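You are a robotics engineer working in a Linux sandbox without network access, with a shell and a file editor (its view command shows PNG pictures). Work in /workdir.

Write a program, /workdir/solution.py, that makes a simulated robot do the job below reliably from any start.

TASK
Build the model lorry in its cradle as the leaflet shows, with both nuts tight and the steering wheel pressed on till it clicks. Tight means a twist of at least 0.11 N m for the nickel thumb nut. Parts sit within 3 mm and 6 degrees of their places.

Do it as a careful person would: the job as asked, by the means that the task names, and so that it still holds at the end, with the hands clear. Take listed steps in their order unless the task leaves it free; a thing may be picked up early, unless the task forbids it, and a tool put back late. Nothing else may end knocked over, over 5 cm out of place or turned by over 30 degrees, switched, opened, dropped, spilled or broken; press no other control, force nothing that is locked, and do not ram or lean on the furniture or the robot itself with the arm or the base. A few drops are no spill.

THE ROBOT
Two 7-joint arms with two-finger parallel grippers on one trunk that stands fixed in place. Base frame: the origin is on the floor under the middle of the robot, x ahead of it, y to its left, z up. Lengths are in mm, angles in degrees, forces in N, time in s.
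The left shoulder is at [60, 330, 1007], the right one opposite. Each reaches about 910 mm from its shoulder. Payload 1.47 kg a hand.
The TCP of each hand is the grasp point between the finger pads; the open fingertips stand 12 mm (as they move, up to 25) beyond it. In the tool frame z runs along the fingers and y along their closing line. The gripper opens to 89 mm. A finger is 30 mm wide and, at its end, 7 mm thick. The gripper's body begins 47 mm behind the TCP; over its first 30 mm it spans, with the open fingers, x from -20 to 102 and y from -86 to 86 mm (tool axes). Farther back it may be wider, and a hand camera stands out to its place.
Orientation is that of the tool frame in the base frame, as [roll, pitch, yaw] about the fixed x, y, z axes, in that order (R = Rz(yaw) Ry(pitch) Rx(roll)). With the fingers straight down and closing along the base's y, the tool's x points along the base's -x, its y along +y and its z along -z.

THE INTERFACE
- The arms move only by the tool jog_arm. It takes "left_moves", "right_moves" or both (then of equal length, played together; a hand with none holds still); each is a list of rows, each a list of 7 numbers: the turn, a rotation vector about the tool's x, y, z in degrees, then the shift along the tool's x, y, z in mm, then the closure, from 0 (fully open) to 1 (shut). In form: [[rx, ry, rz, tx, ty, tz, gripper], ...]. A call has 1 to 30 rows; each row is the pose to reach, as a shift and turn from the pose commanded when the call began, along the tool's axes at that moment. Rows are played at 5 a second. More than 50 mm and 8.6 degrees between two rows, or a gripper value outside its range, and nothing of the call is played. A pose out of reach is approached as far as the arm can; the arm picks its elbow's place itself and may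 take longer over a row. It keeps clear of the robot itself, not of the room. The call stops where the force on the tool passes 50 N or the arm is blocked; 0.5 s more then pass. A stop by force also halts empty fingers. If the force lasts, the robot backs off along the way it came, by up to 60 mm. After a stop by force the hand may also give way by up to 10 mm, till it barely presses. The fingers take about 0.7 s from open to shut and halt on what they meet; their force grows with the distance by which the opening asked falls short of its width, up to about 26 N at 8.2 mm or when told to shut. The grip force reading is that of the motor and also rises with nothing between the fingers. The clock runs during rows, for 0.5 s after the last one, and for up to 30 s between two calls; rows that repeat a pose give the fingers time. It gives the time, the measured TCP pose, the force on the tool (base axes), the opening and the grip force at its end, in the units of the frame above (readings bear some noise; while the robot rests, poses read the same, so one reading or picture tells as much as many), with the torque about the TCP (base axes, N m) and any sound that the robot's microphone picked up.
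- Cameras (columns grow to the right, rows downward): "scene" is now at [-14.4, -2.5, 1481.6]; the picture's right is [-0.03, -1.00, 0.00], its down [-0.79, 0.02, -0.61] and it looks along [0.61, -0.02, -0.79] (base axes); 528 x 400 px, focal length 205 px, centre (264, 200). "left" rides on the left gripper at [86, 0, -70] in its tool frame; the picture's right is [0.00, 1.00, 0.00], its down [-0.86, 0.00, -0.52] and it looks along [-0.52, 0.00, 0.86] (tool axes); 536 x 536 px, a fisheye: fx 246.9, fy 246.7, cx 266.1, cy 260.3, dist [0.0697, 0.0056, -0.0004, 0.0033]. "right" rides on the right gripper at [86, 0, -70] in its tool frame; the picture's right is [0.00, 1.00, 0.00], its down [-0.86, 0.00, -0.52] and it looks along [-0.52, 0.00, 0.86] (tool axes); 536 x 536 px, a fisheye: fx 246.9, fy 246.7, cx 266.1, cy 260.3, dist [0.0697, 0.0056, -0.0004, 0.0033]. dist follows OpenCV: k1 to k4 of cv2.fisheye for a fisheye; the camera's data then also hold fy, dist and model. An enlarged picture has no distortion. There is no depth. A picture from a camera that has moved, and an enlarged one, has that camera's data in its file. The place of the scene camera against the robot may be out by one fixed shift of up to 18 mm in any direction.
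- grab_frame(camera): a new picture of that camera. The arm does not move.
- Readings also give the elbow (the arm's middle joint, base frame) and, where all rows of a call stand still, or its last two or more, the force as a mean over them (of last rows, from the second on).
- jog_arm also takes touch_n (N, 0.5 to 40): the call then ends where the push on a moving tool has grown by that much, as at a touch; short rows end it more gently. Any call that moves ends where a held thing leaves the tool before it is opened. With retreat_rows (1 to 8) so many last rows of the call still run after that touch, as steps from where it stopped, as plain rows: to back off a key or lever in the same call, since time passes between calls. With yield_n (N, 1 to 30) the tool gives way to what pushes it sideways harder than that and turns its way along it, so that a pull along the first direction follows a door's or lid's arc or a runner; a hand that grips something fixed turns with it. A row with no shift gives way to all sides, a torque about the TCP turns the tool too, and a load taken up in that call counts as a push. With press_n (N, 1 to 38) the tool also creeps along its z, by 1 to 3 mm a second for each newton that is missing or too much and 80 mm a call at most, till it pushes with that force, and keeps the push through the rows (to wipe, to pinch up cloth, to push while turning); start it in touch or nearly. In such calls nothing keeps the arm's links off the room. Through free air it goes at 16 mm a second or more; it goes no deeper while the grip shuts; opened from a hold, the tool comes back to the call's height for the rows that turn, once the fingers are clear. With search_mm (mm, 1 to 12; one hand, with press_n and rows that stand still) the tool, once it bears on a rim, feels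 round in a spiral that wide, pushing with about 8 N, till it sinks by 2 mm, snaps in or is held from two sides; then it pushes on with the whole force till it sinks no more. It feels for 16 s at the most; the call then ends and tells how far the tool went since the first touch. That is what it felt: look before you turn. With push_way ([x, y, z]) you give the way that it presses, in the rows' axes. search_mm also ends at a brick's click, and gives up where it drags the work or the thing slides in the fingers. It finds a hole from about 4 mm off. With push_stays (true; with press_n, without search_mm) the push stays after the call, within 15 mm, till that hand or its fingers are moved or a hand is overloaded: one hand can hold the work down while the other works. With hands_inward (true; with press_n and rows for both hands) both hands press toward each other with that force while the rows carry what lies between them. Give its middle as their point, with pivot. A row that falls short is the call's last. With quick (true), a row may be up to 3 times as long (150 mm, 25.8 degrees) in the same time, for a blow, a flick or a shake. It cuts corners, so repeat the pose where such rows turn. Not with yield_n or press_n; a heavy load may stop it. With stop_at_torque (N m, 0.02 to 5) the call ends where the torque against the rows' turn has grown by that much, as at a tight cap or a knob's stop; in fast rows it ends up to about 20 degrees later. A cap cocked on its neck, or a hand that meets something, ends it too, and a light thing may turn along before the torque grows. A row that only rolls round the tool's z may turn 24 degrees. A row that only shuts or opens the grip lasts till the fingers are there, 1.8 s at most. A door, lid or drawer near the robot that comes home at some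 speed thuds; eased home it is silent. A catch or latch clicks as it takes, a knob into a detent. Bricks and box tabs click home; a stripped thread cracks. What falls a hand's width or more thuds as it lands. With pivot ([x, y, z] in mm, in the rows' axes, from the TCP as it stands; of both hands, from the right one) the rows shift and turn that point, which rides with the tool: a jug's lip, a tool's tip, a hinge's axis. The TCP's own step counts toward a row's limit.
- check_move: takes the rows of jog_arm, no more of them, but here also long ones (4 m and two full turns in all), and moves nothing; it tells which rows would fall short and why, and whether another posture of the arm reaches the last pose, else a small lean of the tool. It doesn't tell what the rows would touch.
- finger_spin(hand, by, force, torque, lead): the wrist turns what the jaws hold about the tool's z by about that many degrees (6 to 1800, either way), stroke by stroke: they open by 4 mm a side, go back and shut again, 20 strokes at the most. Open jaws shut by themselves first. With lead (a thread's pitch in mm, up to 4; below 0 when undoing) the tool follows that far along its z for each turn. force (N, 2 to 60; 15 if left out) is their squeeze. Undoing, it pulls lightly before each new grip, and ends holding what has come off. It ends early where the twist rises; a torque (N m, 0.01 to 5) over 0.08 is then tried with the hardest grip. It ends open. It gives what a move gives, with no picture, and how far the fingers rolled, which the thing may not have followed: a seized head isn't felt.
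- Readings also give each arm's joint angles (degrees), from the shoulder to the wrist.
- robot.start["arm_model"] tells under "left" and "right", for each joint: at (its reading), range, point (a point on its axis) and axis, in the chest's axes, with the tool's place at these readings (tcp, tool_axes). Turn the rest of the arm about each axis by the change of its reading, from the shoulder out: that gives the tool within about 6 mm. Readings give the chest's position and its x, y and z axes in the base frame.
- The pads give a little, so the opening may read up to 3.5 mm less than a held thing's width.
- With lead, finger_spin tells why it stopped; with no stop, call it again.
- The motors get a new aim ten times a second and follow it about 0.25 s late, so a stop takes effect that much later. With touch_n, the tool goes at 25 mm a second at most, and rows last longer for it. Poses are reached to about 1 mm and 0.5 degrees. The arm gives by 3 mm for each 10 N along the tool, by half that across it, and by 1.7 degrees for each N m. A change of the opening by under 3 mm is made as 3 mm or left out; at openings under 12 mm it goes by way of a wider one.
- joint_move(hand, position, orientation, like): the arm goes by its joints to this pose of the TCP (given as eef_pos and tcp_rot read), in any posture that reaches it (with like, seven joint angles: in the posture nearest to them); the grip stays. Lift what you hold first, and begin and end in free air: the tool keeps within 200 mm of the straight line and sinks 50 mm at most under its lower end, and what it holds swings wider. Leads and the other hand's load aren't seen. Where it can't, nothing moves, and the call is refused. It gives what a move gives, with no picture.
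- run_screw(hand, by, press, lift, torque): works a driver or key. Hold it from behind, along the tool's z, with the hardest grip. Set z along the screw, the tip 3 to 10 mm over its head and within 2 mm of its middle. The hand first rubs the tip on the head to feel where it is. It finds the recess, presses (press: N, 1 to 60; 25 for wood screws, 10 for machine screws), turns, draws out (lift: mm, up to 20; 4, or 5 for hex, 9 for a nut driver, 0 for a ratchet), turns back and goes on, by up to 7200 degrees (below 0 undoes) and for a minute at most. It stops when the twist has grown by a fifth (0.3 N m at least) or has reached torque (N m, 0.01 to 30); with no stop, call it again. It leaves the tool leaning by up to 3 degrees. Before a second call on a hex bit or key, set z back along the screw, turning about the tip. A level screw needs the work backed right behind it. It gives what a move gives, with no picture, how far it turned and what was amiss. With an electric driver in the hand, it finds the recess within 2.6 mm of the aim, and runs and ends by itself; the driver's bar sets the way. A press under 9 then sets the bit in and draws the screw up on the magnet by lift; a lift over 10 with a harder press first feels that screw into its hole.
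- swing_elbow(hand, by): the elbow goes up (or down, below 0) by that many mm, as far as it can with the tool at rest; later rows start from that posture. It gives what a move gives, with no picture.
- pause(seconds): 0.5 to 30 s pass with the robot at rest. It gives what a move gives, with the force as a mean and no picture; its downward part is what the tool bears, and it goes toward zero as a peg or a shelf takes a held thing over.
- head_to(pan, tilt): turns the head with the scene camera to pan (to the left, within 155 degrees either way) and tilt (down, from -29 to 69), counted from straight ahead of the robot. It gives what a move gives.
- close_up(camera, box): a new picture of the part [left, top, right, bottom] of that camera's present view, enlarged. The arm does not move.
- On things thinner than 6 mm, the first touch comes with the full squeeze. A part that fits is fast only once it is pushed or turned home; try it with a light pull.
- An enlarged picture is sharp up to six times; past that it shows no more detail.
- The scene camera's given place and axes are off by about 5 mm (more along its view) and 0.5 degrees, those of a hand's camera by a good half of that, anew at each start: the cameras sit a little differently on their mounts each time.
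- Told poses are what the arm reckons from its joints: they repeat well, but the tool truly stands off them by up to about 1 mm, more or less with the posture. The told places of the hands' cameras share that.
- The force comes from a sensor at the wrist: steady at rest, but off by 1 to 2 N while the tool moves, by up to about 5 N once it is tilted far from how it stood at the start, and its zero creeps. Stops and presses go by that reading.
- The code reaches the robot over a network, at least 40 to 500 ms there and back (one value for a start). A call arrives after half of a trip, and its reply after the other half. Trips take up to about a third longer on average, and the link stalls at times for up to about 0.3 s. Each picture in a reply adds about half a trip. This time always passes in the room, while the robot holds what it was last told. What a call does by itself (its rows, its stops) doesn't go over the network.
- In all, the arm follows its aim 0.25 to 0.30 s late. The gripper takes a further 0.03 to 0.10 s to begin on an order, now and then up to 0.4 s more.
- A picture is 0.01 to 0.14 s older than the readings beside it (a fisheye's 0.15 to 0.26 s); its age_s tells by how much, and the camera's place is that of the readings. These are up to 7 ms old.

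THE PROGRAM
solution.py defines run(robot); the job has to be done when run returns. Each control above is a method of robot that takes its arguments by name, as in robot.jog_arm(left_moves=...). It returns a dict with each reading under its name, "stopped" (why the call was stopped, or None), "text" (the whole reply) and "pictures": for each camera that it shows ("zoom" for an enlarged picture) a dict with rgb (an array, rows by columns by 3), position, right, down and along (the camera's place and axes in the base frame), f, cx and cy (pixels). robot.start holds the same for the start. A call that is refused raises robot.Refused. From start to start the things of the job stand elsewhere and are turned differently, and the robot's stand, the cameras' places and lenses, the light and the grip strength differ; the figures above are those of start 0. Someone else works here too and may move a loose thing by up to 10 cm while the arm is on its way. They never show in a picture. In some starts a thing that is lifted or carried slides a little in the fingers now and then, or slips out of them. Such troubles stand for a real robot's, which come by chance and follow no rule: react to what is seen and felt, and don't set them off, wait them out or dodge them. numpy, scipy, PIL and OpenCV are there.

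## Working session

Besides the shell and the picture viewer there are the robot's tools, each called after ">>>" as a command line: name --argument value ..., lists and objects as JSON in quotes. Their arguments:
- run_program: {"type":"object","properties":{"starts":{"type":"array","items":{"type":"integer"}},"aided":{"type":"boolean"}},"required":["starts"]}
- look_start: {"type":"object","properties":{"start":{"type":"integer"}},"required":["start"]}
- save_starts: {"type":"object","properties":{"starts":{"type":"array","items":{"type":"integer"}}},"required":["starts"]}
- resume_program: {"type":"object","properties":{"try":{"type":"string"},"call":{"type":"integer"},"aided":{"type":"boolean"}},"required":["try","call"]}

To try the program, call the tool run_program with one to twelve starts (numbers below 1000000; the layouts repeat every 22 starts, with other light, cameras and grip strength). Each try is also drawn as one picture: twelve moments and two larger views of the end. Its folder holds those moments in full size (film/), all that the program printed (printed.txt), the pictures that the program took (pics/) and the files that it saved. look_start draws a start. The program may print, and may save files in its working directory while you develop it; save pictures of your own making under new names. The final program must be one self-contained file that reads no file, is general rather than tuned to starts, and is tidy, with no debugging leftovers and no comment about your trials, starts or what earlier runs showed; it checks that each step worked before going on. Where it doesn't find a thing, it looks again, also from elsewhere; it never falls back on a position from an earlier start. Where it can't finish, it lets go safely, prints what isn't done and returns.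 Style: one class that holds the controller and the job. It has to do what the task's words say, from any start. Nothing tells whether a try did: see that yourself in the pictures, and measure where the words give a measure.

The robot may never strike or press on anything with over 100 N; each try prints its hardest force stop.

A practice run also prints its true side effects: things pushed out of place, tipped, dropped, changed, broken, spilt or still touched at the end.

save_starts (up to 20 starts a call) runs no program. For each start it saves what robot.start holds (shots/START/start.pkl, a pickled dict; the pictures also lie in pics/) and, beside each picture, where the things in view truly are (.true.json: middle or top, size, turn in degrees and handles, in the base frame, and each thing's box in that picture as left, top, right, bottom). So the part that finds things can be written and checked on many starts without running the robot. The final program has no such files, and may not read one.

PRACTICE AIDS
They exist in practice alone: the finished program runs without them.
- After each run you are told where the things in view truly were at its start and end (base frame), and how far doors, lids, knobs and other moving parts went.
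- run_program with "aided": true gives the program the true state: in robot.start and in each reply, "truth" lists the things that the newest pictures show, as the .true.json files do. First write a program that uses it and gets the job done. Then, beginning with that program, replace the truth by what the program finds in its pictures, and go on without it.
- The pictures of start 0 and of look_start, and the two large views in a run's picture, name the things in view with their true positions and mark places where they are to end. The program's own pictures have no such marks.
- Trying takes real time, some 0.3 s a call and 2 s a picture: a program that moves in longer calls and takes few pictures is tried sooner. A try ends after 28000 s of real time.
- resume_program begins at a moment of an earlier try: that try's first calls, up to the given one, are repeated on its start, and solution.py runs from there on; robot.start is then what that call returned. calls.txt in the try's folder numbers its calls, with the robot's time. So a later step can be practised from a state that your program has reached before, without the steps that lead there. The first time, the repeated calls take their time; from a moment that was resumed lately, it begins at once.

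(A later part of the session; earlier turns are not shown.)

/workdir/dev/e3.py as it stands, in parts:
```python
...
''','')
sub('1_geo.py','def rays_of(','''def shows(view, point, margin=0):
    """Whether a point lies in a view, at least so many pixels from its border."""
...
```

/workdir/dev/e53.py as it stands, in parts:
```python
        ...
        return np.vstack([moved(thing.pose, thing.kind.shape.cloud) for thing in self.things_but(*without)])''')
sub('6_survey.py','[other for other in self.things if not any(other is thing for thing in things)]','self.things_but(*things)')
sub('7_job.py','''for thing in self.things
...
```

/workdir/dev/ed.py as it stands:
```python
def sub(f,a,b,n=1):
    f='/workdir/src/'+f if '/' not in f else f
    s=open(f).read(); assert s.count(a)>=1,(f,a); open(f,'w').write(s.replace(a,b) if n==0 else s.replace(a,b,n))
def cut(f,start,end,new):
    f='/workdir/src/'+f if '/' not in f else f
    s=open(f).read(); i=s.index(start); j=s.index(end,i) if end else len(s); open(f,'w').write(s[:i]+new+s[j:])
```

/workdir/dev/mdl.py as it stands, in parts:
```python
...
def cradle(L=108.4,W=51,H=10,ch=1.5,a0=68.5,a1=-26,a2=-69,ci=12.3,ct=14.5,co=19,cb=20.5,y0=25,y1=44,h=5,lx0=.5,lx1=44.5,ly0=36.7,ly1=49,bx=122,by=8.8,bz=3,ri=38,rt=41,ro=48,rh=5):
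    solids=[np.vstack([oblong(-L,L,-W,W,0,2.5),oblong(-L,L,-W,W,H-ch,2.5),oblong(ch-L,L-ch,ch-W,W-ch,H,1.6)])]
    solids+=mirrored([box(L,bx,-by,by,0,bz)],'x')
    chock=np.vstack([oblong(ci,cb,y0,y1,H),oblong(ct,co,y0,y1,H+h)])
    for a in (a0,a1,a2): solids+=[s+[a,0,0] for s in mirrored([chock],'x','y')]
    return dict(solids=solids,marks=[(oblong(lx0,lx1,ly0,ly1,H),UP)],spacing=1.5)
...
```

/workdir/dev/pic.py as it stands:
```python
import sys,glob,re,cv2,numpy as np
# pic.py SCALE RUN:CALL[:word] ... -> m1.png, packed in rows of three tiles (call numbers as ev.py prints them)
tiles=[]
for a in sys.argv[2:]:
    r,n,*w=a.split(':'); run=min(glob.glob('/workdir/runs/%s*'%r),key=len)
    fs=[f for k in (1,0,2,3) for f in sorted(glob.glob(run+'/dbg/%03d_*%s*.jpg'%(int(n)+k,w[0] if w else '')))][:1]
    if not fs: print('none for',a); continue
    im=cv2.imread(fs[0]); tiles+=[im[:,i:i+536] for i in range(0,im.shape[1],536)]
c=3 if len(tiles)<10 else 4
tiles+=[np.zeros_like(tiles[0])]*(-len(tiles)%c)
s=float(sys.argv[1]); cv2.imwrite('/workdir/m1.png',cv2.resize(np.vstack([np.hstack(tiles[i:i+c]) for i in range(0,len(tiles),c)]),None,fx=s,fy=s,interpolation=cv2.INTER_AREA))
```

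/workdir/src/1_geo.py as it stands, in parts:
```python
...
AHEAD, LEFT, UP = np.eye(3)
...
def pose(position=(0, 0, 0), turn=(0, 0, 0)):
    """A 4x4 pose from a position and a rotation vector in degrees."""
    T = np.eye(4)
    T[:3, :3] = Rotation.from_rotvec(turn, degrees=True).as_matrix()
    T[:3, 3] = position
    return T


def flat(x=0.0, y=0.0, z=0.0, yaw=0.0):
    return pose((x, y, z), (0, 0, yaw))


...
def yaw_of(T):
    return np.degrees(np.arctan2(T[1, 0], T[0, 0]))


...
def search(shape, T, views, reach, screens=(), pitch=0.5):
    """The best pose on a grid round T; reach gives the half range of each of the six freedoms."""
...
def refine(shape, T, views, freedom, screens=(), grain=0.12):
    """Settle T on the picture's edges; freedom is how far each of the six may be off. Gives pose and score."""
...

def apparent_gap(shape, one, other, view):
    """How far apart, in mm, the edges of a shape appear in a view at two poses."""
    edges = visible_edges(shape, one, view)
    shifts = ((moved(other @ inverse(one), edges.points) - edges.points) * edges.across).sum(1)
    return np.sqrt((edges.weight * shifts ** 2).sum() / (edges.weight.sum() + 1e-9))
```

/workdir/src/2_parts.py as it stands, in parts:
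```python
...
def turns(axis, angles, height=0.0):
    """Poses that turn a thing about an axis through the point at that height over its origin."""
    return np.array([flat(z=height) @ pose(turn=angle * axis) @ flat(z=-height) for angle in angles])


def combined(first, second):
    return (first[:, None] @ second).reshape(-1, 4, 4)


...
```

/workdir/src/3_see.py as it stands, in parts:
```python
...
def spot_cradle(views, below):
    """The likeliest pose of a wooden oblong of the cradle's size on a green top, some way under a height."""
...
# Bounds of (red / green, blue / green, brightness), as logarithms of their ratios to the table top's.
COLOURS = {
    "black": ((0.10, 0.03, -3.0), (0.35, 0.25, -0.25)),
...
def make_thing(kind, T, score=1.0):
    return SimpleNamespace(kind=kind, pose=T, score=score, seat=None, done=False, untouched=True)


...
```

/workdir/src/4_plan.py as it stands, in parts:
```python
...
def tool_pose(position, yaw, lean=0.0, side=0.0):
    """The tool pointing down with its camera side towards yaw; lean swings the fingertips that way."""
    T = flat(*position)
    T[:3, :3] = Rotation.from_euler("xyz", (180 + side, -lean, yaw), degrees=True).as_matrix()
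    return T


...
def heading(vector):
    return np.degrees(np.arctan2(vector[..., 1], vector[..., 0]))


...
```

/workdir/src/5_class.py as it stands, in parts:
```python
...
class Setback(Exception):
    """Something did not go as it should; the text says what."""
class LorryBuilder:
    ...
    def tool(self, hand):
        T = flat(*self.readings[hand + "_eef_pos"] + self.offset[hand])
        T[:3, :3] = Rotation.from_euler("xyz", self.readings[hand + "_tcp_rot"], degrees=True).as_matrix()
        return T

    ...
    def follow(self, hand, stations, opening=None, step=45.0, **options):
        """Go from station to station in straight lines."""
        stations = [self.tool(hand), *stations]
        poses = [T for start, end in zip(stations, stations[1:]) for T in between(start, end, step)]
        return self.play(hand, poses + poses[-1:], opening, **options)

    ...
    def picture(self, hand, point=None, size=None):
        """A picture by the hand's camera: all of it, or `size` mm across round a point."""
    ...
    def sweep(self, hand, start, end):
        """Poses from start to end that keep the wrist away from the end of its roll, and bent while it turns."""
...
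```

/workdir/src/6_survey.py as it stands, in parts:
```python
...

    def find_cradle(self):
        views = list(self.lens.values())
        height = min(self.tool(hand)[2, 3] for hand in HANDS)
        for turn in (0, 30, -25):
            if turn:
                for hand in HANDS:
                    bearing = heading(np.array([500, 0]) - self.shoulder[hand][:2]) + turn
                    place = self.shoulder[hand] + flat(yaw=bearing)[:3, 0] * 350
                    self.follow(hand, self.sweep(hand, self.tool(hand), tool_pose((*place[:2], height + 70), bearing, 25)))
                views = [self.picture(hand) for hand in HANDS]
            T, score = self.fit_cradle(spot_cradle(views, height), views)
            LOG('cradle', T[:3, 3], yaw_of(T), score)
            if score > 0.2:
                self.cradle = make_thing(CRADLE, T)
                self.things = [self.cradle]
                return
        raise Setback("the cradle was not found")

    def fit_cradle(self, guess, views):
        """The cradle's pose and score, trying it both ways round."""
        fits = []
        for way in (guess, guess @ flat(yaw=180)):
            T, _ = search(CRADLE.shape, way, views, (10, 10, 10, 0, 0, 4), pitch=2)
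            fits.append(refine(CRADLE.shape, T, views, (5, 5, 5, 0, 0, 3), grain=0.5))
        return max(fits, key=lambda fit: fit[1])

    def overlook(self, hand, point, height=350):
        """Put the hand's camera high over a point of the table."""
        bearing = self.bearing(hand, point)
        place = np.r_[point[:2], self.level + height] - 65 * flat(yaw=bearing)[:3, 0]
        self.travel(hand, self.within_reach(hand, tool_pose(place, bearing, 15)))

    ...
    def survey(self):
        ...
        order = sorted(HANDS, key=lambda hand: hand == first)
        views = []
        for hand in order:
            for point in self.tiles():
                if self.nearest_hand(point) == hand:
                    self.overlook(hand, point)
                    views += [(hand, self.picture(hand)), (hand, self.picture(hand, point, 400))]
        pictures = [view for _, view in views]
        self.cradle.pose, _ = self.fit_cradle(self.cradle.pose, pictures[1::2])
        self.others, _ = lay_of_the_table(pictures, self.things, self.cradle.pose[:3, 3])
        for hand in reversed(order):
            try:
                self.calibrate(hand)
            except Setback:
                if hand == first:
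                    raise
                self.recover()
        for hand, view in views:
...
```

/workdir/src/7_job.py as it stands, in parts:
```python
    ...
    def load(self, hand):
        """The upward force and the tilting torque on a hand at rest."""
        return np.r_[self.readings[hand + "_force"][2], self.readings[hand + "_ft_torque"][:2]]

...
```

>>> run_program --starts '[110,111,114,116,118,120,123,125]' --aided true

```text
start 110: the program ran to its end; ended at 1546 s after 738 calls; force stops 0; side effects: none; picture: runs/060_start110/film.png
truly, at the start (base frame, mm): wheel set middle [429.0, 122.0, 759.0], turned 57.0 degrees; wheel set middle [366.0, 59.0, 759.0], turned 141.0 degrees; wheel set middle [553.0, 76.0, 759.0], turned -100.0 degrees; lorry chassis middle [489.0, -164.0, 767.0], turned -44.0 degrees; brass radiator middle [451.0, 38.0, 757.0], turned -124.0 degrees; teal bonnet middle [666.0, 65.0, 755.0], turned 174.0 degrees; red seat middle [702.0, 3.0, 753.0], turned 9.0 degrees; cream cab middle [475.0, 194.0, 769.0], turned -91.0 degrees; teal cab roof middle [517.0, 278.0, 747.0], turned 141.0 degrees; load bed middle [820.0, -315.0, 753.0], turned -156.0 degrees; side board middle [715.0, -249.0, 758.0], turned -46.0 degrees; side board middle [741.0, -224.0, 758.0], turned -46.0 degrees; end board middle [767.0, -200.0, 758.0], turned -46.0 degrees; end board middle [793.0, -175.0, 758.0], turned -46.0 degrees; steering wheel middle [510.0, -78.0, 744.0], turned -94.0 degrees; nickel thumb nut middle [676.0, -284.0, 745.0], turned -112.0 degrees
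truly, at the end (base frame, mm): wheel set middle [611.0, -70.0, 769.0], turned 135.0 degrees; wheel set middle [545.0, -4.0, 769.0], turned 135.0 degrees; wheel set middle [642.0, -101.0, 769.0], turned -45.0 degrees; lorry chassis middle [594.0, -51.0, 789.0], turned -45.0 degrees; brass radiator middle [526.0, 16.0, 802.0], turned -45.0 degrees; teal bonnet middle [544.0, -2.0, 800.0], turned 135.0 degrees; red seat middle [580.0, -38.0, 798.0], turned -45.0 degrees; cream cab middle [573.0, -30.0, 808.0], turned -45.0 degrees; teal cab roof middle [573.0, -30.0, 838.0], turned -45.0 degrees; load bed middle [628.0, -85.0, 798.0], turned 136.0 degrees; side board middle [646.0, -66.0, 809.0], turned 136.0 degrees; side board middle [610.0, -104.0, 809.0], turned -44.0 degrees; end board middle [591.0, -49.0, 809.0], turned 47.0 degrees; end board middle [666.0, -121.0, 809.0], turned 46.0 degrees; steering wheel middle [567.0, -24.0, 812.0], turned -17.0 degrees; nickel thumb nut middle [646.0, -104.0, 800.0], turned -97.0 degrees
Setback: the end board slipped out of the fingers.
Setback: the fingers met something beside the end board.
Setback: the fingers met something beside the end board.
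Setback: the seat slipped out of the fingers.
Setback: the radiator slipped out of the fingers.
The lorry is built.

start 111: the program ran to its end; ended at 1549 s after 709 calls; force stops 0; side effects: none; picture: runs/060_start111/film.png
truly, at the start (base frame, mm): wheel set middle [319.0, 221.0, 759.0], turned -47.0 degrees; wheel set middle [335.0, 139.0, 759.0], turned -34.0 degrees; wheel set middle [405.0, 61.0, 759.0], turned -55.0 degrees; lorry chassis middle [562.0, -24.0, 767.0], turned -50.0 degrees; brass radiator middle [417.0, 144.0, 757.0], turned -136.0 degrees; teal bonnet middle [560.0, 374.0, 755.0], turned -154.0 degrees; red seat middle [408.0, 219.0, 753.0], turned 164.0 degrees; cream cab middle [454.0, 309.0, 769.0], turned 21.0 degrees; teal cab roof middle [611.0, 248.0, 747.0], turned -80.0 degrees; load bed middle [668.0, -194.0, 753.0], turned 12.0 degrees; side board middle [747.0, -129.0, 758.0], turned -41.0 degrees; side board middle [771.0, -102.0, 758.0], turned -41.0 degrees; end board middle [794.0, -75.0, 758.0], turned -41.0 degrees; end board middle [818.0, -48.0, 758.0], turned -41.0 degrees; steering wheel middle [443.0, 190.0, 744.0], turned -53.0 degrees; nickel thumb nut middle [526.0, 232.0, 745.0], turned -142.0 degrees
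truly, at the end (base frame, mm): wheel set middle [610.0, 71.0, 769.0], turned -45.0 degrees; wheel set middle [544.0, 138.0, 769.0], turned -45.0 degrees; wheel set middle [641.0, 41.0, 769.0], turned -45.0 degrees; lorry chassis middle [592.0, 89.0, 789.0], turned -45.0 degrees; brass radiator middle [525.0, 157.0, 802.0], turned 134.0 degrees; teal bonnet middle [543.0, 140.0, 800.0], turned 135.0 degrees; red seat middle [579.0, 103.0, 798.0], turned -46.0 degrees; cream cab middle [571.0, 111.0, 808.0], turned -46.0 degrees; teal cab roof middle [571.0, 110.0, 838.0], turned -46.0 degrees; load bed middle [626.0, 55.0, 798.0], turned -44.0 degrees; side board middle [608.0, 37.0, 809.0], turned -44.0 degrees; side board middle [645.0, 74.0, 809.0], turned -45.0 degrees; end board middle [589.0, 92.0, 809.0], turned -134.0 degrees; end board middle [663.0, 19.0, 809.0], turned 46.0 degrees; steering wheel middle [566.0, 117.0, 812.0], turned -38.0 degrees; nickel thumb nut middle [644.0, 37.0, 800.0], turned -171.0 degrees
Setback: the fingers missed the nut.
Setback: the nut slipped out of the fingers.
Setback: the end board slipped out of the fingers.
Setback: the radiator slipped out of the fingers.
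Setback: the roof slipped out of the fingers.
The lorry is built.

start 114: the program ran to its end; ended at 1869 s after 911 calls; force stops 0; side effects: none; picture: runs/060_start114/film.png
truly, at the start (base frame, mm): wheel set middle [339.0, -76.0, 759.0], turned 7.0 degrees; wheel set middle [261.0, -131.0, 759.0], turned -99.0 degrees; wheel set middle [265.0, -198.0, 759.0], turned -84.0 degrees; lorry chassis middle [278.0, -350.0, 767.0], turned -72.0 degrees; brass radiator middle [422.0, -24.0, 757.0], turned -73.0 degrees; teal bonnet middle [430.0, -181.0, 755.0], turned 175.0 degrees; red seat middle [553.0, -304.0, 753.0], turned -4.0 degrees; cream cab middle [446.0, -79.0, 769.0], turned 109.0 degrees; teal cab roof middle [523.0, -187.0, 747.0], turned 53.0 degrees; load bed middle [326.0, -585.0, 753.0], turned -105.0 degrees; side board middle [421.0, -578.0, 758.0], turned -90.0 degrees; side board middle [457.0, -578.0, 758.0], turned -90.0 degrees; end board middle [493.0, -578.0, 758.0], turned -90.0 degrees; end board middle [529.0, -577.0, 758.0], turned -90.0 degrees; steering wheel middle [280.0, -56.0, 744.0], turned -153.0 degrees; nickel thumb nut middle [435.0, -708.0, 745.0], turned -137.0 degrees
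truly, at the end (base frame, mm): wheel set middle [433.0, -382.0, 769.0], turned -90.0 degrees; wheel set middle [432.0, -288.0, 769.0], turned -90.0 degrees; wheel set middle [433.0, -425.0, 769.0], turned -90.0 degrees; lorry chassis middle [433.0, -356.0, 789.0], turned -90.0 degrees; brass radiator middle [433.0, -261.0, 802.0], turned -90.0 degrees; teal bonnet middle [433.0, -286.0, 800.0], turned 91.0 degrees; red seat middle [433.0, -337.0, 798.0], turned -89.0 degrees; cream cab middle [432.0, -327.0, 808.0], turned 91.0 degrees; teal cab roof middle [432.0, -327.0, 838.0], turned 90.0 degrees; load bed middle [434.0, -404.0, 798.0], turned 90.0 degrees; side board middle [408.0, -404.0, 809.0], turned -90.0 degrees; side board middle [460.0, -403.0, 809.0], turned -90.0 degrees; end board middle [434.0, -456.0, 809.0], turned 0.0 degrees; end board middle [434.0, -352.0, 809.0], turned 1.0 degrees; steering wheel middle [433.0, -318.0, 812.0], turned -5.0 degrees; nickel thumb nut middle [434.0, -430.0, 800.0], turned -108.0 degrees
Setback: the wheel set slipped out of the fingers.
Setback: the chassis slipped out of the fingers.
Setback: the nut slipped out of the fingers.
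Setback: the end board slipped out of the fingers.
Setback: the side board slipped out of the fingers.
Setback: the seat slipped out of the fingers.
Setback: the radiator slipped out of the fingers.
Setback: the cab slipped out of the fingers.
The lorry is built.

start 116: the program ran to its end; ended at 243 s after 146 calls; force stops 0; side effects: none; picture: runs/060_start116/film.png
truly, at the start (base frame, mm): wheel set middle [490.0, 214.0, 759.0], turned 95.0 degrees; wheel set middle [577.0, 287.0, 759.0], turned -13.0 degrees; wheel set middle [502.0, 43.0, 759.0], turned -49.0 degrees; lorry chassis middle [703.0, 88.0, 768.0], turned -56.0 degrees; brass radiator middle [594.0, 176.0, 757.0], turned -72.0 degrees; teal bonnet middle [540.0, -169.0, 755.0], turned -50.0 degrees; red seat middle [665.0, 282.0, 753.0], turned 41.0 degrees; cream cab middle [734.0, 245.0, 769.0], turned 155.0 degrees; teal cab roof middle [827.0, 262.0, 747.0], turned -23.0 degrees; load bed middle [532.0, -324.0, 753.0], turned -138.0 degrees; side board middle [631.0, -206.0, 758.0], turned -96.0 degrees; side board middle [667.0, -209.0, 758.0], turned -96.0 degrees; end board middle [703.0, -213.0, 758.0], turned -96.0 degrees; end board middle [739.0, -217.0, 758.0], turned -96.0 degrees; steering wheel middle [718.0, -98.0, 744.0], turned 37.0 degrees; nickel thumb nut middle [809.0, -69.0, 745.0], turned -119.0 degrees
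truly, at the end (base frame, mm): wheel set middle [490.0, 214.0, 759.0], turned 95.0 degrees; wheel set middle [577.0, 287.0, 759.0], turned -13.0 degrees; wheel set middle [502.0, 43.0, 759.0], turned -49.0 degrees; lorry chassis middle [703.0, 88.0, 768.0], turned -56.0 degrees; brass radiator middle [594.0, 176.0, 757.0], turned -72.0 degrees; teal bonnet middle [540.0, -169.0, 755.0], turned -50.0 degrees; red seat middle [665.0, 282.0, 753.0], turned 41.0 degrees; cream cab middle [734.0, 245.0, 769.0], turned 155.0 degrees; teal cab roof middle [827.0, 262.0, 747.0], turned -23.0 degrees; load bed middle [532.0, -324.0, 753.0], turned -138.0 degrees; side board middle [631.0, -206.0, 758.0], turned -96.0 degrees; side board middle [667.0, -209.0, 758.0], turned -96.0 degrees; end board middle [703.0, -213.0, 758.0], turned -96.0 degrees; end board middle [739.0, -217.0, 758.0], turned -96.0 degrees; steering wheel middle [718.0, -98.0, 744.0], turned 37.0 degrees; nickel thumb nut middle [809.0, -69.0, 745.0], turned -119.0 degrees
Setback: the right camera does not show the cradle well enough.
Setback: the right camera does not show the cradle well enough.
Setback: the right camera does not show the cradle well enough.
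Giving up: too many setbacks.
Not done: 3 x wheel set, 1 x chassis, 1 x load bed, 2 x nut, 2 x end board, 2 x side board, 1 x seat, 1 x bonnet, 1 x radiator, 1 x steering wheel, 1 x cab, 1 x roof.

start 118: the program ran to its end; ended at 1594 s after 674 calls; force stops 0; side effects: none; picture: runs/060_start118/film.png
truly, at the start (base frame, mm): wheel set middle [326.0, 271.0, 759.0], turned -119.0 degrees; wheel set middle [771.0, 276.0, 759.0], turned 124.0 degrees; wheel set middle [601.0, 199.0, 759.0], turned 95.0 degrees; lorry chassis middle [330.0, -21.0, 767.0], turned -102.0 degrees; brass radiator middle [373.0, 144.0, 757.0], turned 4.0 degrees; teal bonnet middle [469.0, 209.0, 755.0], turned 16.0 degrees; red seat middle [602.0, 109.0, 753.0], turned -87.0 degrees; cream cab middle [620.0, -10.0, 769.0], turned 71.0 degrees; teal cab roof middle [479.0, 290.0, 747.0], turned 162.0 degrees; load bed middle [354.0, -246.0, 753.0], turned -164.0 degrees; side board middle [482.0, -187.0, 758.0], turned -91.0 degrees; side board middle [518.0, -188.0, 758.0], turned -91.0 degrees; end board middle [554.0, -189.0, 758.0], turned -91.0 degrees; end board middle [590.0, -190.0, 758.0], turned -91.0 degrees; steering wheel middle [312.0, 177.0, 744.0], turned 77.0 degrees; nickel thumb nut middle [482.0, -95.0, 745.0], turned 57.0 degrees
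truly, at the end (base frame, mm): wheel set middle [483.0, 113.0, 769.0], turned 90.0 degrees; wheel set middle [483.0, 19.0, 769.0], turned 90.0 degrees; wheel set middle [483.0, -24.0, 769.0], turned 90.0 degrees; lorry chassis middle [484.0, 45.0, 789.0], turned -90.0 degrees; brass radiator middle [484.0, 140.0, 802.0], turned -90.0 degrees; teal bonnet middle [484.0, 114.0, 800.0], turned -90.0 degrees; red seat middle [484.0, 64.0, 798.0], turned -90.0 degrees; cream cab middle [483.0, 75.0, 808.0], turned -90.0 degrees; teal cab roof middle [484.0, 75.0, 838.0], turned 90.0 degrees; load bed middle [483.0, -3.0, 798.0], turned -89.0 degrees; side board middle [458.0, -3.0, 809.0], turned -89.0 degrees; side board middle [510.0, -3.0, 809.0], turned -89.0 degrees; end board middle [484.0, -55.0, 809.0], turned 1.0 degrees; end board middle [483.0, 49.0, 809.0], turned 1.0 degrees; steering wheel middle [484.0, 83.0, 812.0], turned 78.0 degrees; nickel thumb nut middle [483.0, -29.0, 800.0], turned 171.0 degrees
Setback: the wheel set slipped out of the fingers.
Setback: the wheel set slipped out of the fingers.
Setback: the end board slipped out of the fingers.
The lorry is built.

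start 120: the program ran to its end; ended at 2085 s after 1113 calls; force stops 0; side effects: none; picture: runs/060_start120/film.png
truly, at the start (base frame, mm): wheel set middle [310.0, -19.0, 759.0], turned -130.0 degrees; wheel set middle [322.0, -94.0, 759.0], turned -85.0 degrees; wheel set middle [302.0, -236.0, 759.0], turned -90.0 degrees; lorry chassis middle [287.0, -381.0, 767.0], turned -109.0 degrees; brass radiator middle [522.0, -74.0, 757.0], turned -143.0 degrees; teal bonnet middle [467.0, -145.0, 755.0], turned 57.0 degrees; red seat middle [424.0, -42.0, 753.0], turned 87.0 degrees; cream cab middle [562.0, -380.0, 769.0], turned -178.0 degrees; teal cab roof middle [537.0, -258.0, 747.0], turned 89.0 degrees; load bed middle [295.0, -659.0, 753.0], turned 166.0 degrees; side board middle [445.0, -576.0, 758.0], turned -78.0 degrees; side board middle [480.0, -569.0, 758.0], turned -78.0 degrees; end board middle [515.0, -561.0, 758.0], turned -78.0 degrees; end board middle [551.0, -554.0, 758.0], turned -78.0 degrees; steering wheel middle [250.0, -98.0, 744.0], turned -47.0 degrees; nickel thumb nut middle [570.0, -317.0, 745.0], turned -18.0 degrees
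truly, at the end (base frame, mm): wheel set middle [433.0, -330.0, 769.0], turned -90.0 degrees; wheel set middle [433.0, -236.0, 769.0], turned -90.0 degrees; wheel set middle [433.0, -373.0, 769.0], turned -90.0 degrees; lorry chassis middle [433.0, -304.0, 789.0], turned -90.0 degrees; brass radiator middle [433.0, -209.0, 802.0], turned -90.0 degrees; teal bonnet middle [433.0, -234.0, 800.0], turned -90.0 degrees; red seat middle [433.0, -285.0, 798.0], turned -90.0 degrees; cream cab middle [433.0, -274.0, 808.0], turned -89.0 degrees; teal cab roof middle [432.0, -273.0, 838.0], turned 91.0 degrees; load bed middle [433.0, -352.0, 798.0], turned 91.0 degrees; side board middle [407.0, -353.0, 809.0], turned -89.0 degrees; side board middle [459.0, -352.0, 809.0], turned -89.0 degrees; end board middle [433.0, -300.0, 809.0], turned 1.0 degrees; end board middle [434.0, -404.0, 809.0], turned 1.0 degrees; steering wheel middle [433.0, -266.0, 812.0], turned 35.0 degrees; nickel thumb nut middle [433.0, -378.0, 800.0], turned -47.0 degrees
Setback: the wheel set slipped out of the fingers.
Setback: the chassis slipped out of the fingers.
Setback: the load bed is not seen in the fingers.
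Setback: the nut is not home.
Setback: the nut slipped out of the fingers.
Setback: the side board slipped out of the fingers.
Setback: the radiator slipped out of the fingers.
Setback: joint_move was refused (it found no way there; nothing moved).
The lorry is built.

start 123: the program ran to its end; ended at 1381 s after 824 calls; force stops 0; side effects: none; picture: runs/060_start123/film.png
truly, at the start (base frame, mm): wheel set middle [488.0, -102.0, 759.0], turned 1.0 degrees; wheel set middle [272.0, -120.0, 759.0], turned -88.0 degrees; wheel set middle [529.0, -337.0, 759.0], turned -165.0 degrees; lorry chassis middle [288.0, -378.0, 767.0], turned 68.0 degrees; brass radiator middle [430.0, -188.0, 757.0], turned -33.0 degrees; teal bonnet middle [363.0, -88.0, 755.0], turned -106.0 degrees; red seat middle [488.0, -192.0, 753.0], turned -30.0 degrees; cream cab middle [622.0, -71.0, 769.0], turned -8.0 degrees; teal cab roof middle [305.0, -198.0, 747.0], turned 41.0 degrees; load bed middle [343.0, -565.0, 753.0], turned 77.0 degrees; side board middle [434.0, -574.0, 758.0], turned -93.0 degrees; side board middle [470.0, -577.0, 758.0], turned -93.0 degrees; end board middle [506.0, -579.0, 758.0], turned -93.0 degrees; end board middle [542.0, -581.0, 758.0], turned -93.0 degrees; steering wheel middle [553.0, -213.0, 744.0], turned -7.0 degrees; nickel thumb nut middle [597.0, -589.0, 745.0], turned -18.0 degrees
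truly, at the end (base frame, mm): wheel set middle [432.0, -423.0, 769.0], turned -90.0 degrees; wheel set middle [433.0, -286.0, 769.0], turned -90.0 degrees; wheel set middle [432.0, -380.0, 769.0], turned 90.0 degrees; lorry chassis middle [432.0, -354.0, 789.0], turned -91.0 degrees; brass radiator middle [434.0, -259.0, 802.0], turned -91.0 degrees; teal bonnet middle [434.0, -284.0, 800.0], turned 89.0 degrees; red seat middle [433.0, -335.0, 798.0], turned -91.0 degrees; cream cab middle [433.0, -324.0, 808.0], turned -91.0 degrees; teal cab roof middle [434.0, -323.0, 838.0], turned 89.0 degrees; load bed middle [431.0, -402.0, 798.0], turned 89.0 degrees; side board middle [406.0, -401.0, 809.0], turned -91.0 degrees; side board middle [458.0, -402.0, 809.0], turned -91.0 degrees; end board middle [432.0, -350.0, 809.0], turned -1.0 degrees; end board middle [431.0, -454.0, 809.0], turned 179.0 degrees; steering wheel middle [433.0, -316.0, 812.0], turned 111.0 degrees; nickel thumb nut middle [432.0, -376.0, 800.0], turned -15.0 degrees
Setback: the wheel set slipped out of the fingers.
Setback: the chassis slipped out of the fingers.
The lorry is built.

start 125: the program ran to its end; ended at 1436 s after 739 calls; force stops 0; side effects: none; picture: runs/060_start125/film.png
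truly, at the start (base frame, mm): wheel set middle [360.0, 145.0, 759.0], turned -16.0 degrees; wheel set middle [291.0, 273.0, 759.0], turned 95.0 degrees; wheel set middle [370.0, -102.0, 759.0], turned 22.0 degrees; lorry chassis middle [280.0, 3.0, 767.0], turned -83.0 degrees; brass radiator middle [528.0, 190.0, 757.0], turned -17.0 degrees; teal bonnet middle [456.0, 267.0, 755.0], turned 176.0 degrees; red seat middle [531.0, 251.0, 753.0], turned 162.0 degrees; cream cab middle [479.0, 171.0, 769.0], turned -174.0 degrees; teal cab roof middle [544.0, -72.0, 747.0], turned 5.0 degrees; load bed middle [318.0, -227.0, 753.0], turned 15.0 degrees; side board middle [416.0, -225.0, 758.0], turned -88.0 degrees; side board middle [452.0, -224.0, 758.0], turned -88.0 degrees; end board middle [488.0, -222.0, 758.0], turned -88.0 degrees; end board middle [524.0, -221.0, 758.0], turned -88.0 degrees; steering wheel middle [566.0, 96.0, 744.0], turned -61.0 degrees; nickel thumb nut middle [614.0, -277.0, 745.0], turned 58.0 degrees
truly, at the end (base frame, mm): wheel set middle [432.0, 64.0, 769.0], turned -90.0 degrees; wheel set middle [433.0, -30.0, 769.0], turned 90.0 degrees; wheel set middle [432.0, -73.0, 769.0], turned 90.0 degrees; lorry chassis middle [433.0, -4.0, 789.0], turned -90.0 degrees; brass radiator middle [433.0, 91.0, 802.0], turned 90.0 degrees; teal bonnet middle [433.0, 66.0, 800.0], turned 89.0 degrees; red seat middle [433.0, 15.0, 798.0], turned -91.0 degrees; cream cab middle [432.0, 27.0, 808.0], turned 89.0 degrees; teal cab roof middle [433.0, 28.0, 838.0], turned -91.0 degrees; load bed middle [432.0, -52.0, 798.0], turned 90.0 degrees; side board middle [406.0, -53.0, 809.0], turned -90.0 degrees; side board middle [458.0, -53.0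, 809.0], turned -90.0 degrees; end board middle [433.0, -105.0, 809.0], turned -180.0 degrees; end board middle [432.0, 0.0, 809.0], turned 0.0 degrees; steering wheel middle [433.0, 34.0, 812.0], turned 148.0 degrees; nickel thumb nut middle [432.0, -78.0, 800.0], turned 133.0 degrees
Setback: the load bed slipped out of the fingers.
Setback: the nut slipped out of the fingers.
Setback: the end board slipped out of the fingers.
Setback: the seat slipped out of the fingers.
Setback: the cab slipped out of the fingers.
The lorry is built.
```

```bash
cd /workdir; grep -v "^[0-9]* [0-9]*/" runs/060_start116/log.txt | cut -c1-150 | head -24; ls runs/060_start116/dbg | head -5; python3 - <<'E'
import cv2,glob,numpy as np
fs=sorted(glob.glob('/workdir/runs/060_start116/dbg/*cal.jpg'))[:3]
ims=[cv2.imread(f) for f in fs]
p=sorted(glob.glob('/workdir/runs/060_start116/pics/*.png')); print(p[:8])
top=[cv2.resize(cv2.imread(f),(536,536)) for f in p[:3]]
cv2.imwrite('/workdir/m1.png',cv2.resize(np.vstack([np.hstack(top),np.hstack(ims)]),None,fx=.85,fy=.85))
E
```

```text
cradle [602.77 -32.98 772.85] -92.40295854488244 0.20764999660280323
   cal 0.16
   cal 0.1
   cal 0.1
   cal 0.18
SETBACK the right camera does not show the cradle well enough
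   cal 0.16
   cal 0.1
   cal 0.12
   cal 0.14
SETBACK the right camera does not show the cradle well enough
   cal 0.1
   cal 0.09
   cal 0.1
   cal 0.1
SETBACK the right camera does not show the cradle well enough
FINISHED ['3 x wheel set', '1 x chassis', '1 x load bed', '2 x nut', '2 x end board', '2 x side board', '1 x seat', '1 x bonnet', '1 x radiator', '1 x
036_cal.jpg
036_cal.pkl
039_cal.jpg
039_cal.pkl
042_cal.jpg
['/workdir/runs/060_start116/pics/000_left.png', '/workdir/runs/060_start116/pics/000_right.png', '/workdir/runs/060_start116/pics/000_scene.png', '/workdir/runs/060_start116/pics/014_left.png', '/workdir/runs/060_start116/pics/015_zoom.png', '/workdir/runs/060_start116/pics/018_left.png', '/workdir/runs/060_start116/pics/019_zoom.png', '/workdir/runs/060_start116/pics/026_right.png']
```

View /workdir/m1.png

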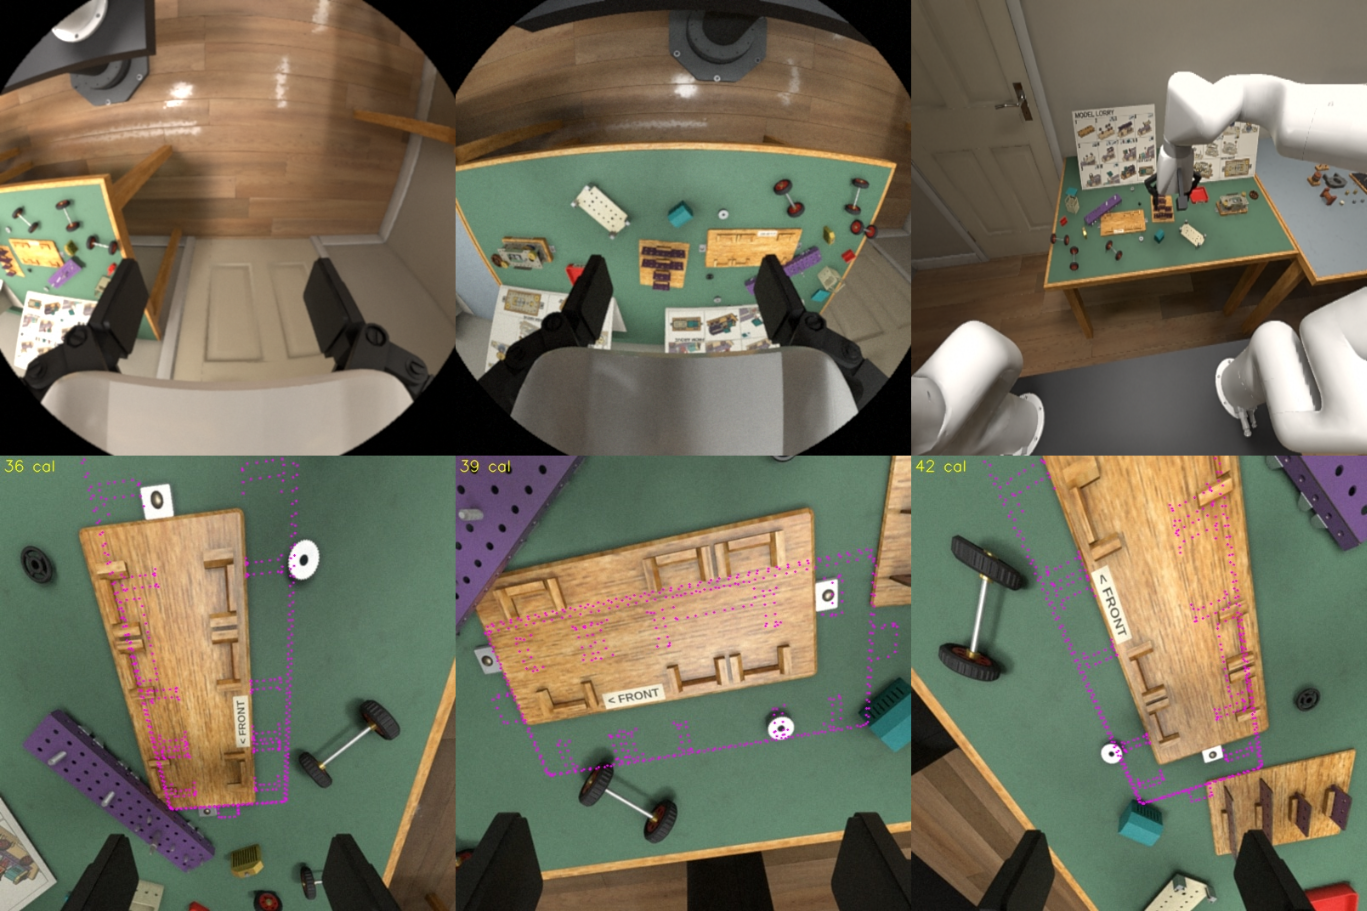

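```bash
cd /workdir && sed -n 1,34p src/3_see.py; grep -H "^cradle" runs/0{4,5,6}*/log.txt | sed 's/runs.\(...\)_start\([0-9]*\).*cradle/\2/' | awk '{print $1,$4,$NF}' | sort -u -k1,1n | awk '{printf "%s:%s/%.2f ",$1,$2,$3}'; ls shots | tr '\n' ' '; python3 - <<'E'
import pickle,glob,numpy as np
P=[]
for f in glob.glob('/workdir/shots/*/start.pkl'):
    s=pickle.load(open(f,'rb')); P.append([*s['left_eef_pos'],*s['left_tcp_rot'],*s['right_eef_pos'],*s['right_tcp_rot']])
P=np.array(P); np.set_printoptions(suppress=True,linewidth=200,precision=0); print(); print(P.min(0)); print(P.max(0))
E
```

```text
# ---------------------------------------------------------------- finding things in pictures

def lattice(xs, ys, z):
    return np.stack([*np.meshgrid(xs, ys), np.full((len(ys), len(xs)), float(z))], -1)


def sampled(view, image, points):
    """The values of an image that belongs to a view, at a 2-D array of points; 0 outside the picture."""
    pixels = project(view, points.reshape(-1, 3)).reshape(*points.shape[:2], 2)
    return cv2.remap(image, pixels.astype(np.float32), None, cv2.INTER_LINEAR)


def oblong_mask(half_length, half_width, yaw, size):
    x, y = moved(flat(yaw=-yaw), lattice(*[np.arange(-size, size + 1)] * 2, 0))[..., :2].transpose(2, 0, 1)
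    return (np.clip(half_length - abs(x) + 0.5, 0, 1) * np.clip(half_width - abs(y) + 0.5, 0, 1)).astype(np.float32)


def spot_cradle(views, below):
    """The likeliest pose of a wooden oblong of the cradle's size on a green top, some way under a height."""
    xs, ys, best, found = np.arange(100, 1000, 5), np.arange(-800, 800, 5), 0, None
    evidence = [np.float32(coloured(tints, "wood")) - bare for tints, bare in map(tints_of, views)]
    for z in below - np.arange(150, 480, 15):
        plan = sum(sampled(view, image, lattice(xs, ys, z)) for view, image in zip(views, evidence))
        for yaw in range(0, 180, 6):
            inside = oblong_mask(108 / 5, 52 / 5, yaw, 28)
            ring = oblong_mask(120 / 5, 64 / 5, yaw, 28) - inside
            _, score, _, (i, j) = cv2.minMaxLoc(cv2.filter2D(plan, -1, inside / inside.sum() - ring / ring.sum()))
            if score > best:
                best, found = score, flat(xs[i], ys[j], z - 10, yaw)
    return found


1:746.85]/0.36 2:-303.71/0.52 4:-356.64/0.37 6:745.36]/0.33 7:733.7/0.31 8:740.77]/0.44 10:-302.42/0.40 11:-407.98/0.39 13:-350.57/0.32 14:-353.14/0.47 16:738.43]/0.45 17:738.83]/0.43 18:-307.05/0.43 19:734.37]/0.37 20:745.28]/0.43 21:737.42]/0.32 110:741.34]/0.41 111:737.14]/0.42 113:-357.75/0.29 114:-360.02/0.37 115:-353.68/0.47 116:772.85]/0.21 118:743.7/0.41 119:-353.34/0.36 120:-304.31/0.38 121:-409.36/0.44 123:-356.68/0.49 125:740.75]/0.36 126:751.4/0.40 130:741./0.41 0 1 10 1000 1001 1002 1003 1004 1005 1006 1007 1008 1009 1010 1011 1012 1013 1014 1015 1016 1017 1018 1019 1020 1021 1022 1023 1024 1025 1026 1027 1028 1029 1030 1031 1032 1033 1034 1035 1036 1037 1038 1039 1040 1041 1042 1043 1044 1045 1046 1047 1048 1049 1050 1051 1052 1053 1054 1055 1056 1057 1058 1059 11 12 13 14 15 16 17 18 19 2 20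 21 3 4 5 6 7 8 9 
[ 365.  -84.  979. -180.   -0. -180.  187. -710.  978. -180.   -0. -180.]
[ 574.  281. 1089.  180.    0.  180.  576.  -94. 1088.  180.    0.  180.]
```

```bash
cd /workdir/dev && python3 - <<'E'
from ed import *
cut('6_survey.py','    def find_cradle(self):','    def overlook','''    def find_cradle(self):
        """Find roughly where the cradle is: in the first pictures or, if they show it badly, from further back."""
        views, fits = list(self.lens.values()), []
        height = min(self.tool(hand)[2, 3] for hand in HANDS)
        for turn in (0, 30, -25):
            if turn:
                for hand in HANDS:
                    bearing = heading(np.array([500, 0]) - self.shoulder[hand][:2]) + turn
                    place = self.shoulder[hand] + flat(yaw=bearing)[:3, 0] * 350
                    self.follow(hand, self.sweep(hand, self.tool(hand), tool_pose((*place[:2], height + 70), bearing, 25)))
                views = [self.picture(hand) for hand in HANDS]
            fits.append(fit_cradle([spot_cradle(views, height)], views))
            LOG('cradle', fits[-1][0][:3, 3], yaw_of(fits[-1][0]), fits[-1][1])
            if fits[-1][1] > 0.3:
                break
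        T, score = best_fit(fits)
        if score < 0.2:
            raise Setback("the cradle was not found")
        self.cradle = make_thing(CRADLE, T)
        self.things = [self.cradle]

''')
sub('6_survey.py','''        self.cradle.pose, _ = self.fit_cradle(self.cradle.pose, pictures[1::2])
''','''        self.cradle.pose, _ = fit_cradle([self.cradle.pose, spot_cradle(pictures[1::2], self.level + 300)], pictures[1::2])
        LOG('cradle again', self.cradle.pose[:3, 3], yaw_of(self.cradle.pose), _)
''')
sub('3_see.py','''COLOURS = {''','''def fit_cradle(guesses, views):
    """The cradle's pose and score, trying each guess both ways round."""
    fits = []
    for guess in combined(np.array(guesses), turns(UP, HALF_TURN)):
        T, _ = search(CRADLE.shape, guess, views, (10, 10, 10, 0, 0, 4), pitch=2)
        fits.append(refine(CRADLE.shape, T, views, (5, 5, 5, 0, 0, 3), grain=0.5))
    return best_fit(fits)


COLOURS = {''')
sub('3_see.py','best, found = np.arange(100, 1000, 5), np.arange(-800, 800, 5), 0, None','best, found = np.arange(100, 1000, 5), np.arange(-800, 800, 5), -np.inf, None')
sub('1_geo.py','''def apparent_gap(''','''def best_fit(fits):
    """Of pairs of a pose and a score, the one with the highest score."""
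    return max(fits, key=lambda fit: fit[1])


def apparent_gap(''')
E
grep -n "key=lambda fit: fit\[1\]" ../src/*.py; grep -n "def combined" -A4 ../src/1_geo.py; cd ..; python3 dev/ev.py 060_start120 | grep -v "sits\|apparent\|kept" | cut -c1-170 | awk '/plan load bed/{p=1} p' | head -60
```

```text
../src/1_geo.py:350:    return max(fits, key=lambda fit: fit[1])
../src/7_job.py:154:        T, score = max(fits, key=lambda fit: fit[1])
../src/7_job.py:227:        T, score = max(fits[0], *((T, score - 0.03) for T, score in fits[1:]), key=lambda fit: fit[1])
201 plan load bed (right, c5.7 w58, tip, [-2, 0, 5], [-13.76, -0, -0], [90.12, -0, 0], goal 0 room 20.0) 
204 refit load bed [0.64 0.64 0.64] [-1.23 -0.01 -0.19] -0.19
204 plan load bed (right, c5.3 w58, tip, [-2, 0, 5], [-13.94, 0, -0], [90.12, -0, 0], goal 0 room 20.0) 
210 grasp [0.03 -0.03 -1.26]
215 INJECT load bed height 81.0 w 57.9
216 SETBACK the load bed is not seen in the fingers
227 search load bed [[289.95, -734.79, 747.82], [289.69, -735.73, 749.45], [219.5, -679.13, 749.06], [315.2, -569.42, 748.91]]
236 locate load bed 0.86 [289.31 -734.35 747.82] 0.0
239 placed chassis [0.64 0.64 0.64 0.64]
239 plan load bed (right, c5.6 w58, tip, [0, 0, 5], [40.9, 0, -0], [-89.96, -0.18, 0.01], goal 0 room 20.0) 
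242 refit load bed [0.67 0.67 0.67] [-0.4 -0.29 0.12] -0.02
242 plan load bed (right, c5.5 w58, tip, [0, 0, 5], [40.88, 0, -0], [-89.96, -0.18, 0.01], goal 0 room 20.0) 
248 grasp [0.14 0.19 0.19]
257 down -0.1
259 placed load bed [0.6 0.6 0.6 0.49]
259 plan nut (right, c4.7 w19, tip, [0, 0, 7], [-89.95, 0, 0], [60.12, -0, 0], goal 1 room 6.9) (+1)
262 refit nut [0.22 0.3 0.3] [1.31 -2.25 0] 0.0
262 plan nut (right, c4.5 w19, tip, [0, 0, 7], [-59.96, -0, -0], [60.12, -0, 0], goal 1 room 20.0) 
268 grasp [0.2 -0.58 0.1]
304 down 3.9
341 down 3.8
407 down 3.4
409 placed nut [0.13 0.13 0.14 0.15]
413 placed nut [0.14 0.14 0.15 0.14]
417 placed nut [0.16 0.16 0.16 0.16]
417 SETBACK the nut is not home
422 search nut [[450.06, -376.78, 803.86], [425.09, -353.14, 804.03], [416.37, -380.42, 803.66]]
431 locate nut 0.11 [423.19 -341.4 878.3] 54.33
440 locate nut 0.2 [466.22 -318.54 863.06] 61.67
449 locate nut 0.27 [440.83 -306.37 783.05] 74.94
458 locate nut 0.16 [459.34 -345.32 858.62] 63.18
467 locate nut 0.21 [424.63 -326.22 797.76] 18.28
476 locate nut 0.21 [400.69 -283.54 867.68] 83.75
479 search nut [[449.21, -376.74, 803.72], [416.38, -376.37, 803.88], [431.72, -354.61, 803.88]]
482 search nut [[449.95, -339.34, 803.62], [451.13, -371.22, 803.22], [421.79, -368.19, 803.22]]
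491 locate nut 0.15 [414.01 -297.53 863.12] 85.88
494 search nut [[324.96, -567.11, 744.29], [451.22, -382.02, 802.39], [436.99, -405.58, 802.79], [323.56, -566.93, 748.44]]
503 locate nut 0.61 [323.14 -566.72 744.29] 0.0
506 placed load bed [0.56 0.56 0.56 0.55]
509 placed load bed [0.54 0.54 0.54 0.54]
512 placed load bed [0.53 0.53 0.53 0.53]
512 plan nut (right, c5.0 w19, tip, [0, 0, 7], [-89.95, 0, 0], [-104.81, -0.18, 0.01], goal 0 room 6.9) (+1)
515 refit nut [0.43 0.43 0.43] [-0.38 -1.27 0.09] 0.0
515 plan nut (right, c4.7 w19, tip, [0, 0, 7], [-89.95, -0, 0], [-104.81, -0.18, 0.01], goal 0 room 7.2) 
521 grasp [0.7 0.36 0.65]
532 down -0.5
534 placed nut [0.4 0.4 0.4 0.24]
538 placed nut [0.38 0.38 0.37 0.17]
542 placed nut [0.39 0.39 0.39 0.17]
590 placed nut [0.36 0.36 0.4 0.14]
594 placed nut [0.4 0.4 0.4 0.13]
599 placed nut [0.35 0.35 0.36 0.14]
599 plan nut (right, c4.8 w19, tip, [0, 0, 7], [-152.8, 0, 0], [46.56, -0, 0], goal 0 room 20.0) 
603 refit nut [0.46 0.46 0.46] [0.08 0.06 0.1] 0.0
603 plan nut (right, c4.6 w19, tip, [0, 0, 7], [-152.8, 0, 0], [46.56, -0, 0], goal 0 room 20.0) 
609 grasp [-0.49 0.44 0.38]
611 INJECT nut height 44.0 w 9.6
612 SETBACK the nut slipped out of the fingers
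615 search nut [[324.66, -568.93, 744.29], [325.04, -568.69, 749.58], [422.47, -410.39, 801.63]]
624 locate nut 0.62 [324.24 -568.49 744.29] 0.0
```

```bash
cd /workdir && ls runs/060_start120/dbg | awk -F_ '$1>=259 && $1<=420' | grep jpg | tr '\n' ' '; awk '/^268 /{p=1} /^308 /{p=0} p' runs/060_start120/log.txt | grep -v "^[0-9]* [0-9]*/" | cut -c1-130 | grep -v "^step" | head -30;  python3 dev/pic.py 0.8 060_start120:262:refit 060_start120:272:hand 060_start120:276:hand 060_start120:409:placed 060_start120:515:refit 060_start120:534:placed
```

```text
260_lorry.jpg 260_placed_load_bed.jpg 263_refit_nut.jpg 272_hand_nut.jpg 272_lorry.jpg 276_hand_nut.jpg 276_lorry.jpg 309_hand_nut.jpg 309_lorry.jpg 313_hand_nut.jpg 313_lorry.jpg 346_hand_nut.jpg 346_lorry.jpg 350_hand_nut.jpg 350_lorry.jpg 411_lorry.jpg 411_placed_nut.jpg 415_lorry.jpg 415_placed_nut.jpg 419_lorry.jpg 419_placed_nut.jpg grasp [ 0.2  -0.58  0.1 ] [-0.2   0.1  -0.14] 18.9
   truth in hand [123.46 115.5   98.48] tilt 0
   truth in hand [122.84 115.4   98.91] tilt 0
   kept 0.44
   hand nut [0.44] [0.94 0.26 0.29] [-0.    0.01 -0.  ]
   lorry 0.49 [ 0.07 -0.53  1.1 ] [0.03 0.01 0.03]
error [21.37 38.05] [-0.09 -0.42  0.25]
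   truth in hand [ 78.75 115.27  93.62] tilt 0
   truth in hand [ 78.86 115.15  93.51] tilt 0
   kept 0.47
   hand nut [0.47] [0.05 0.04 0.02] [ 0.   -0.05  0.  ]
   lorry 0.45 [ 0.03 -0.03 -0.15] [ 0.05  0.01 -0.12]
error [ 0.24 -0.28] [-0.12  0.26  0.21]
hover [-0.06 -0.28] [-0.03 -0.33  0.23]
side (0, -1) 3.6
side (-1, 0) 3.7
side (1, 0) 3.7
side (-1, -1) 3.6
side (1, -1) 3.6
side (0, 1) 3.4
down 3.9 [0.06 0.88 9.46]
   truth in hand [124.46 115.   101.06] tilt 0
   truth in hand [124.47 115.19 101.08] tilt 0
   kept 0.44
   hand nut [0.44] [-0.11  0.03  0.02] [ 0.   -0.01  0.  ]
   lorry 0.49 [ 0.48 -0.11  0.34] [0.02 0.01 0.17]
error [23.04 39.72] [-0.36 -0.07  0.37]
   truth in hand [ 78.66 115.38  93.64] tilt 0
   truth in hand [ 78.36 115.21  93.81] tilt 0
   kept 0.46
```

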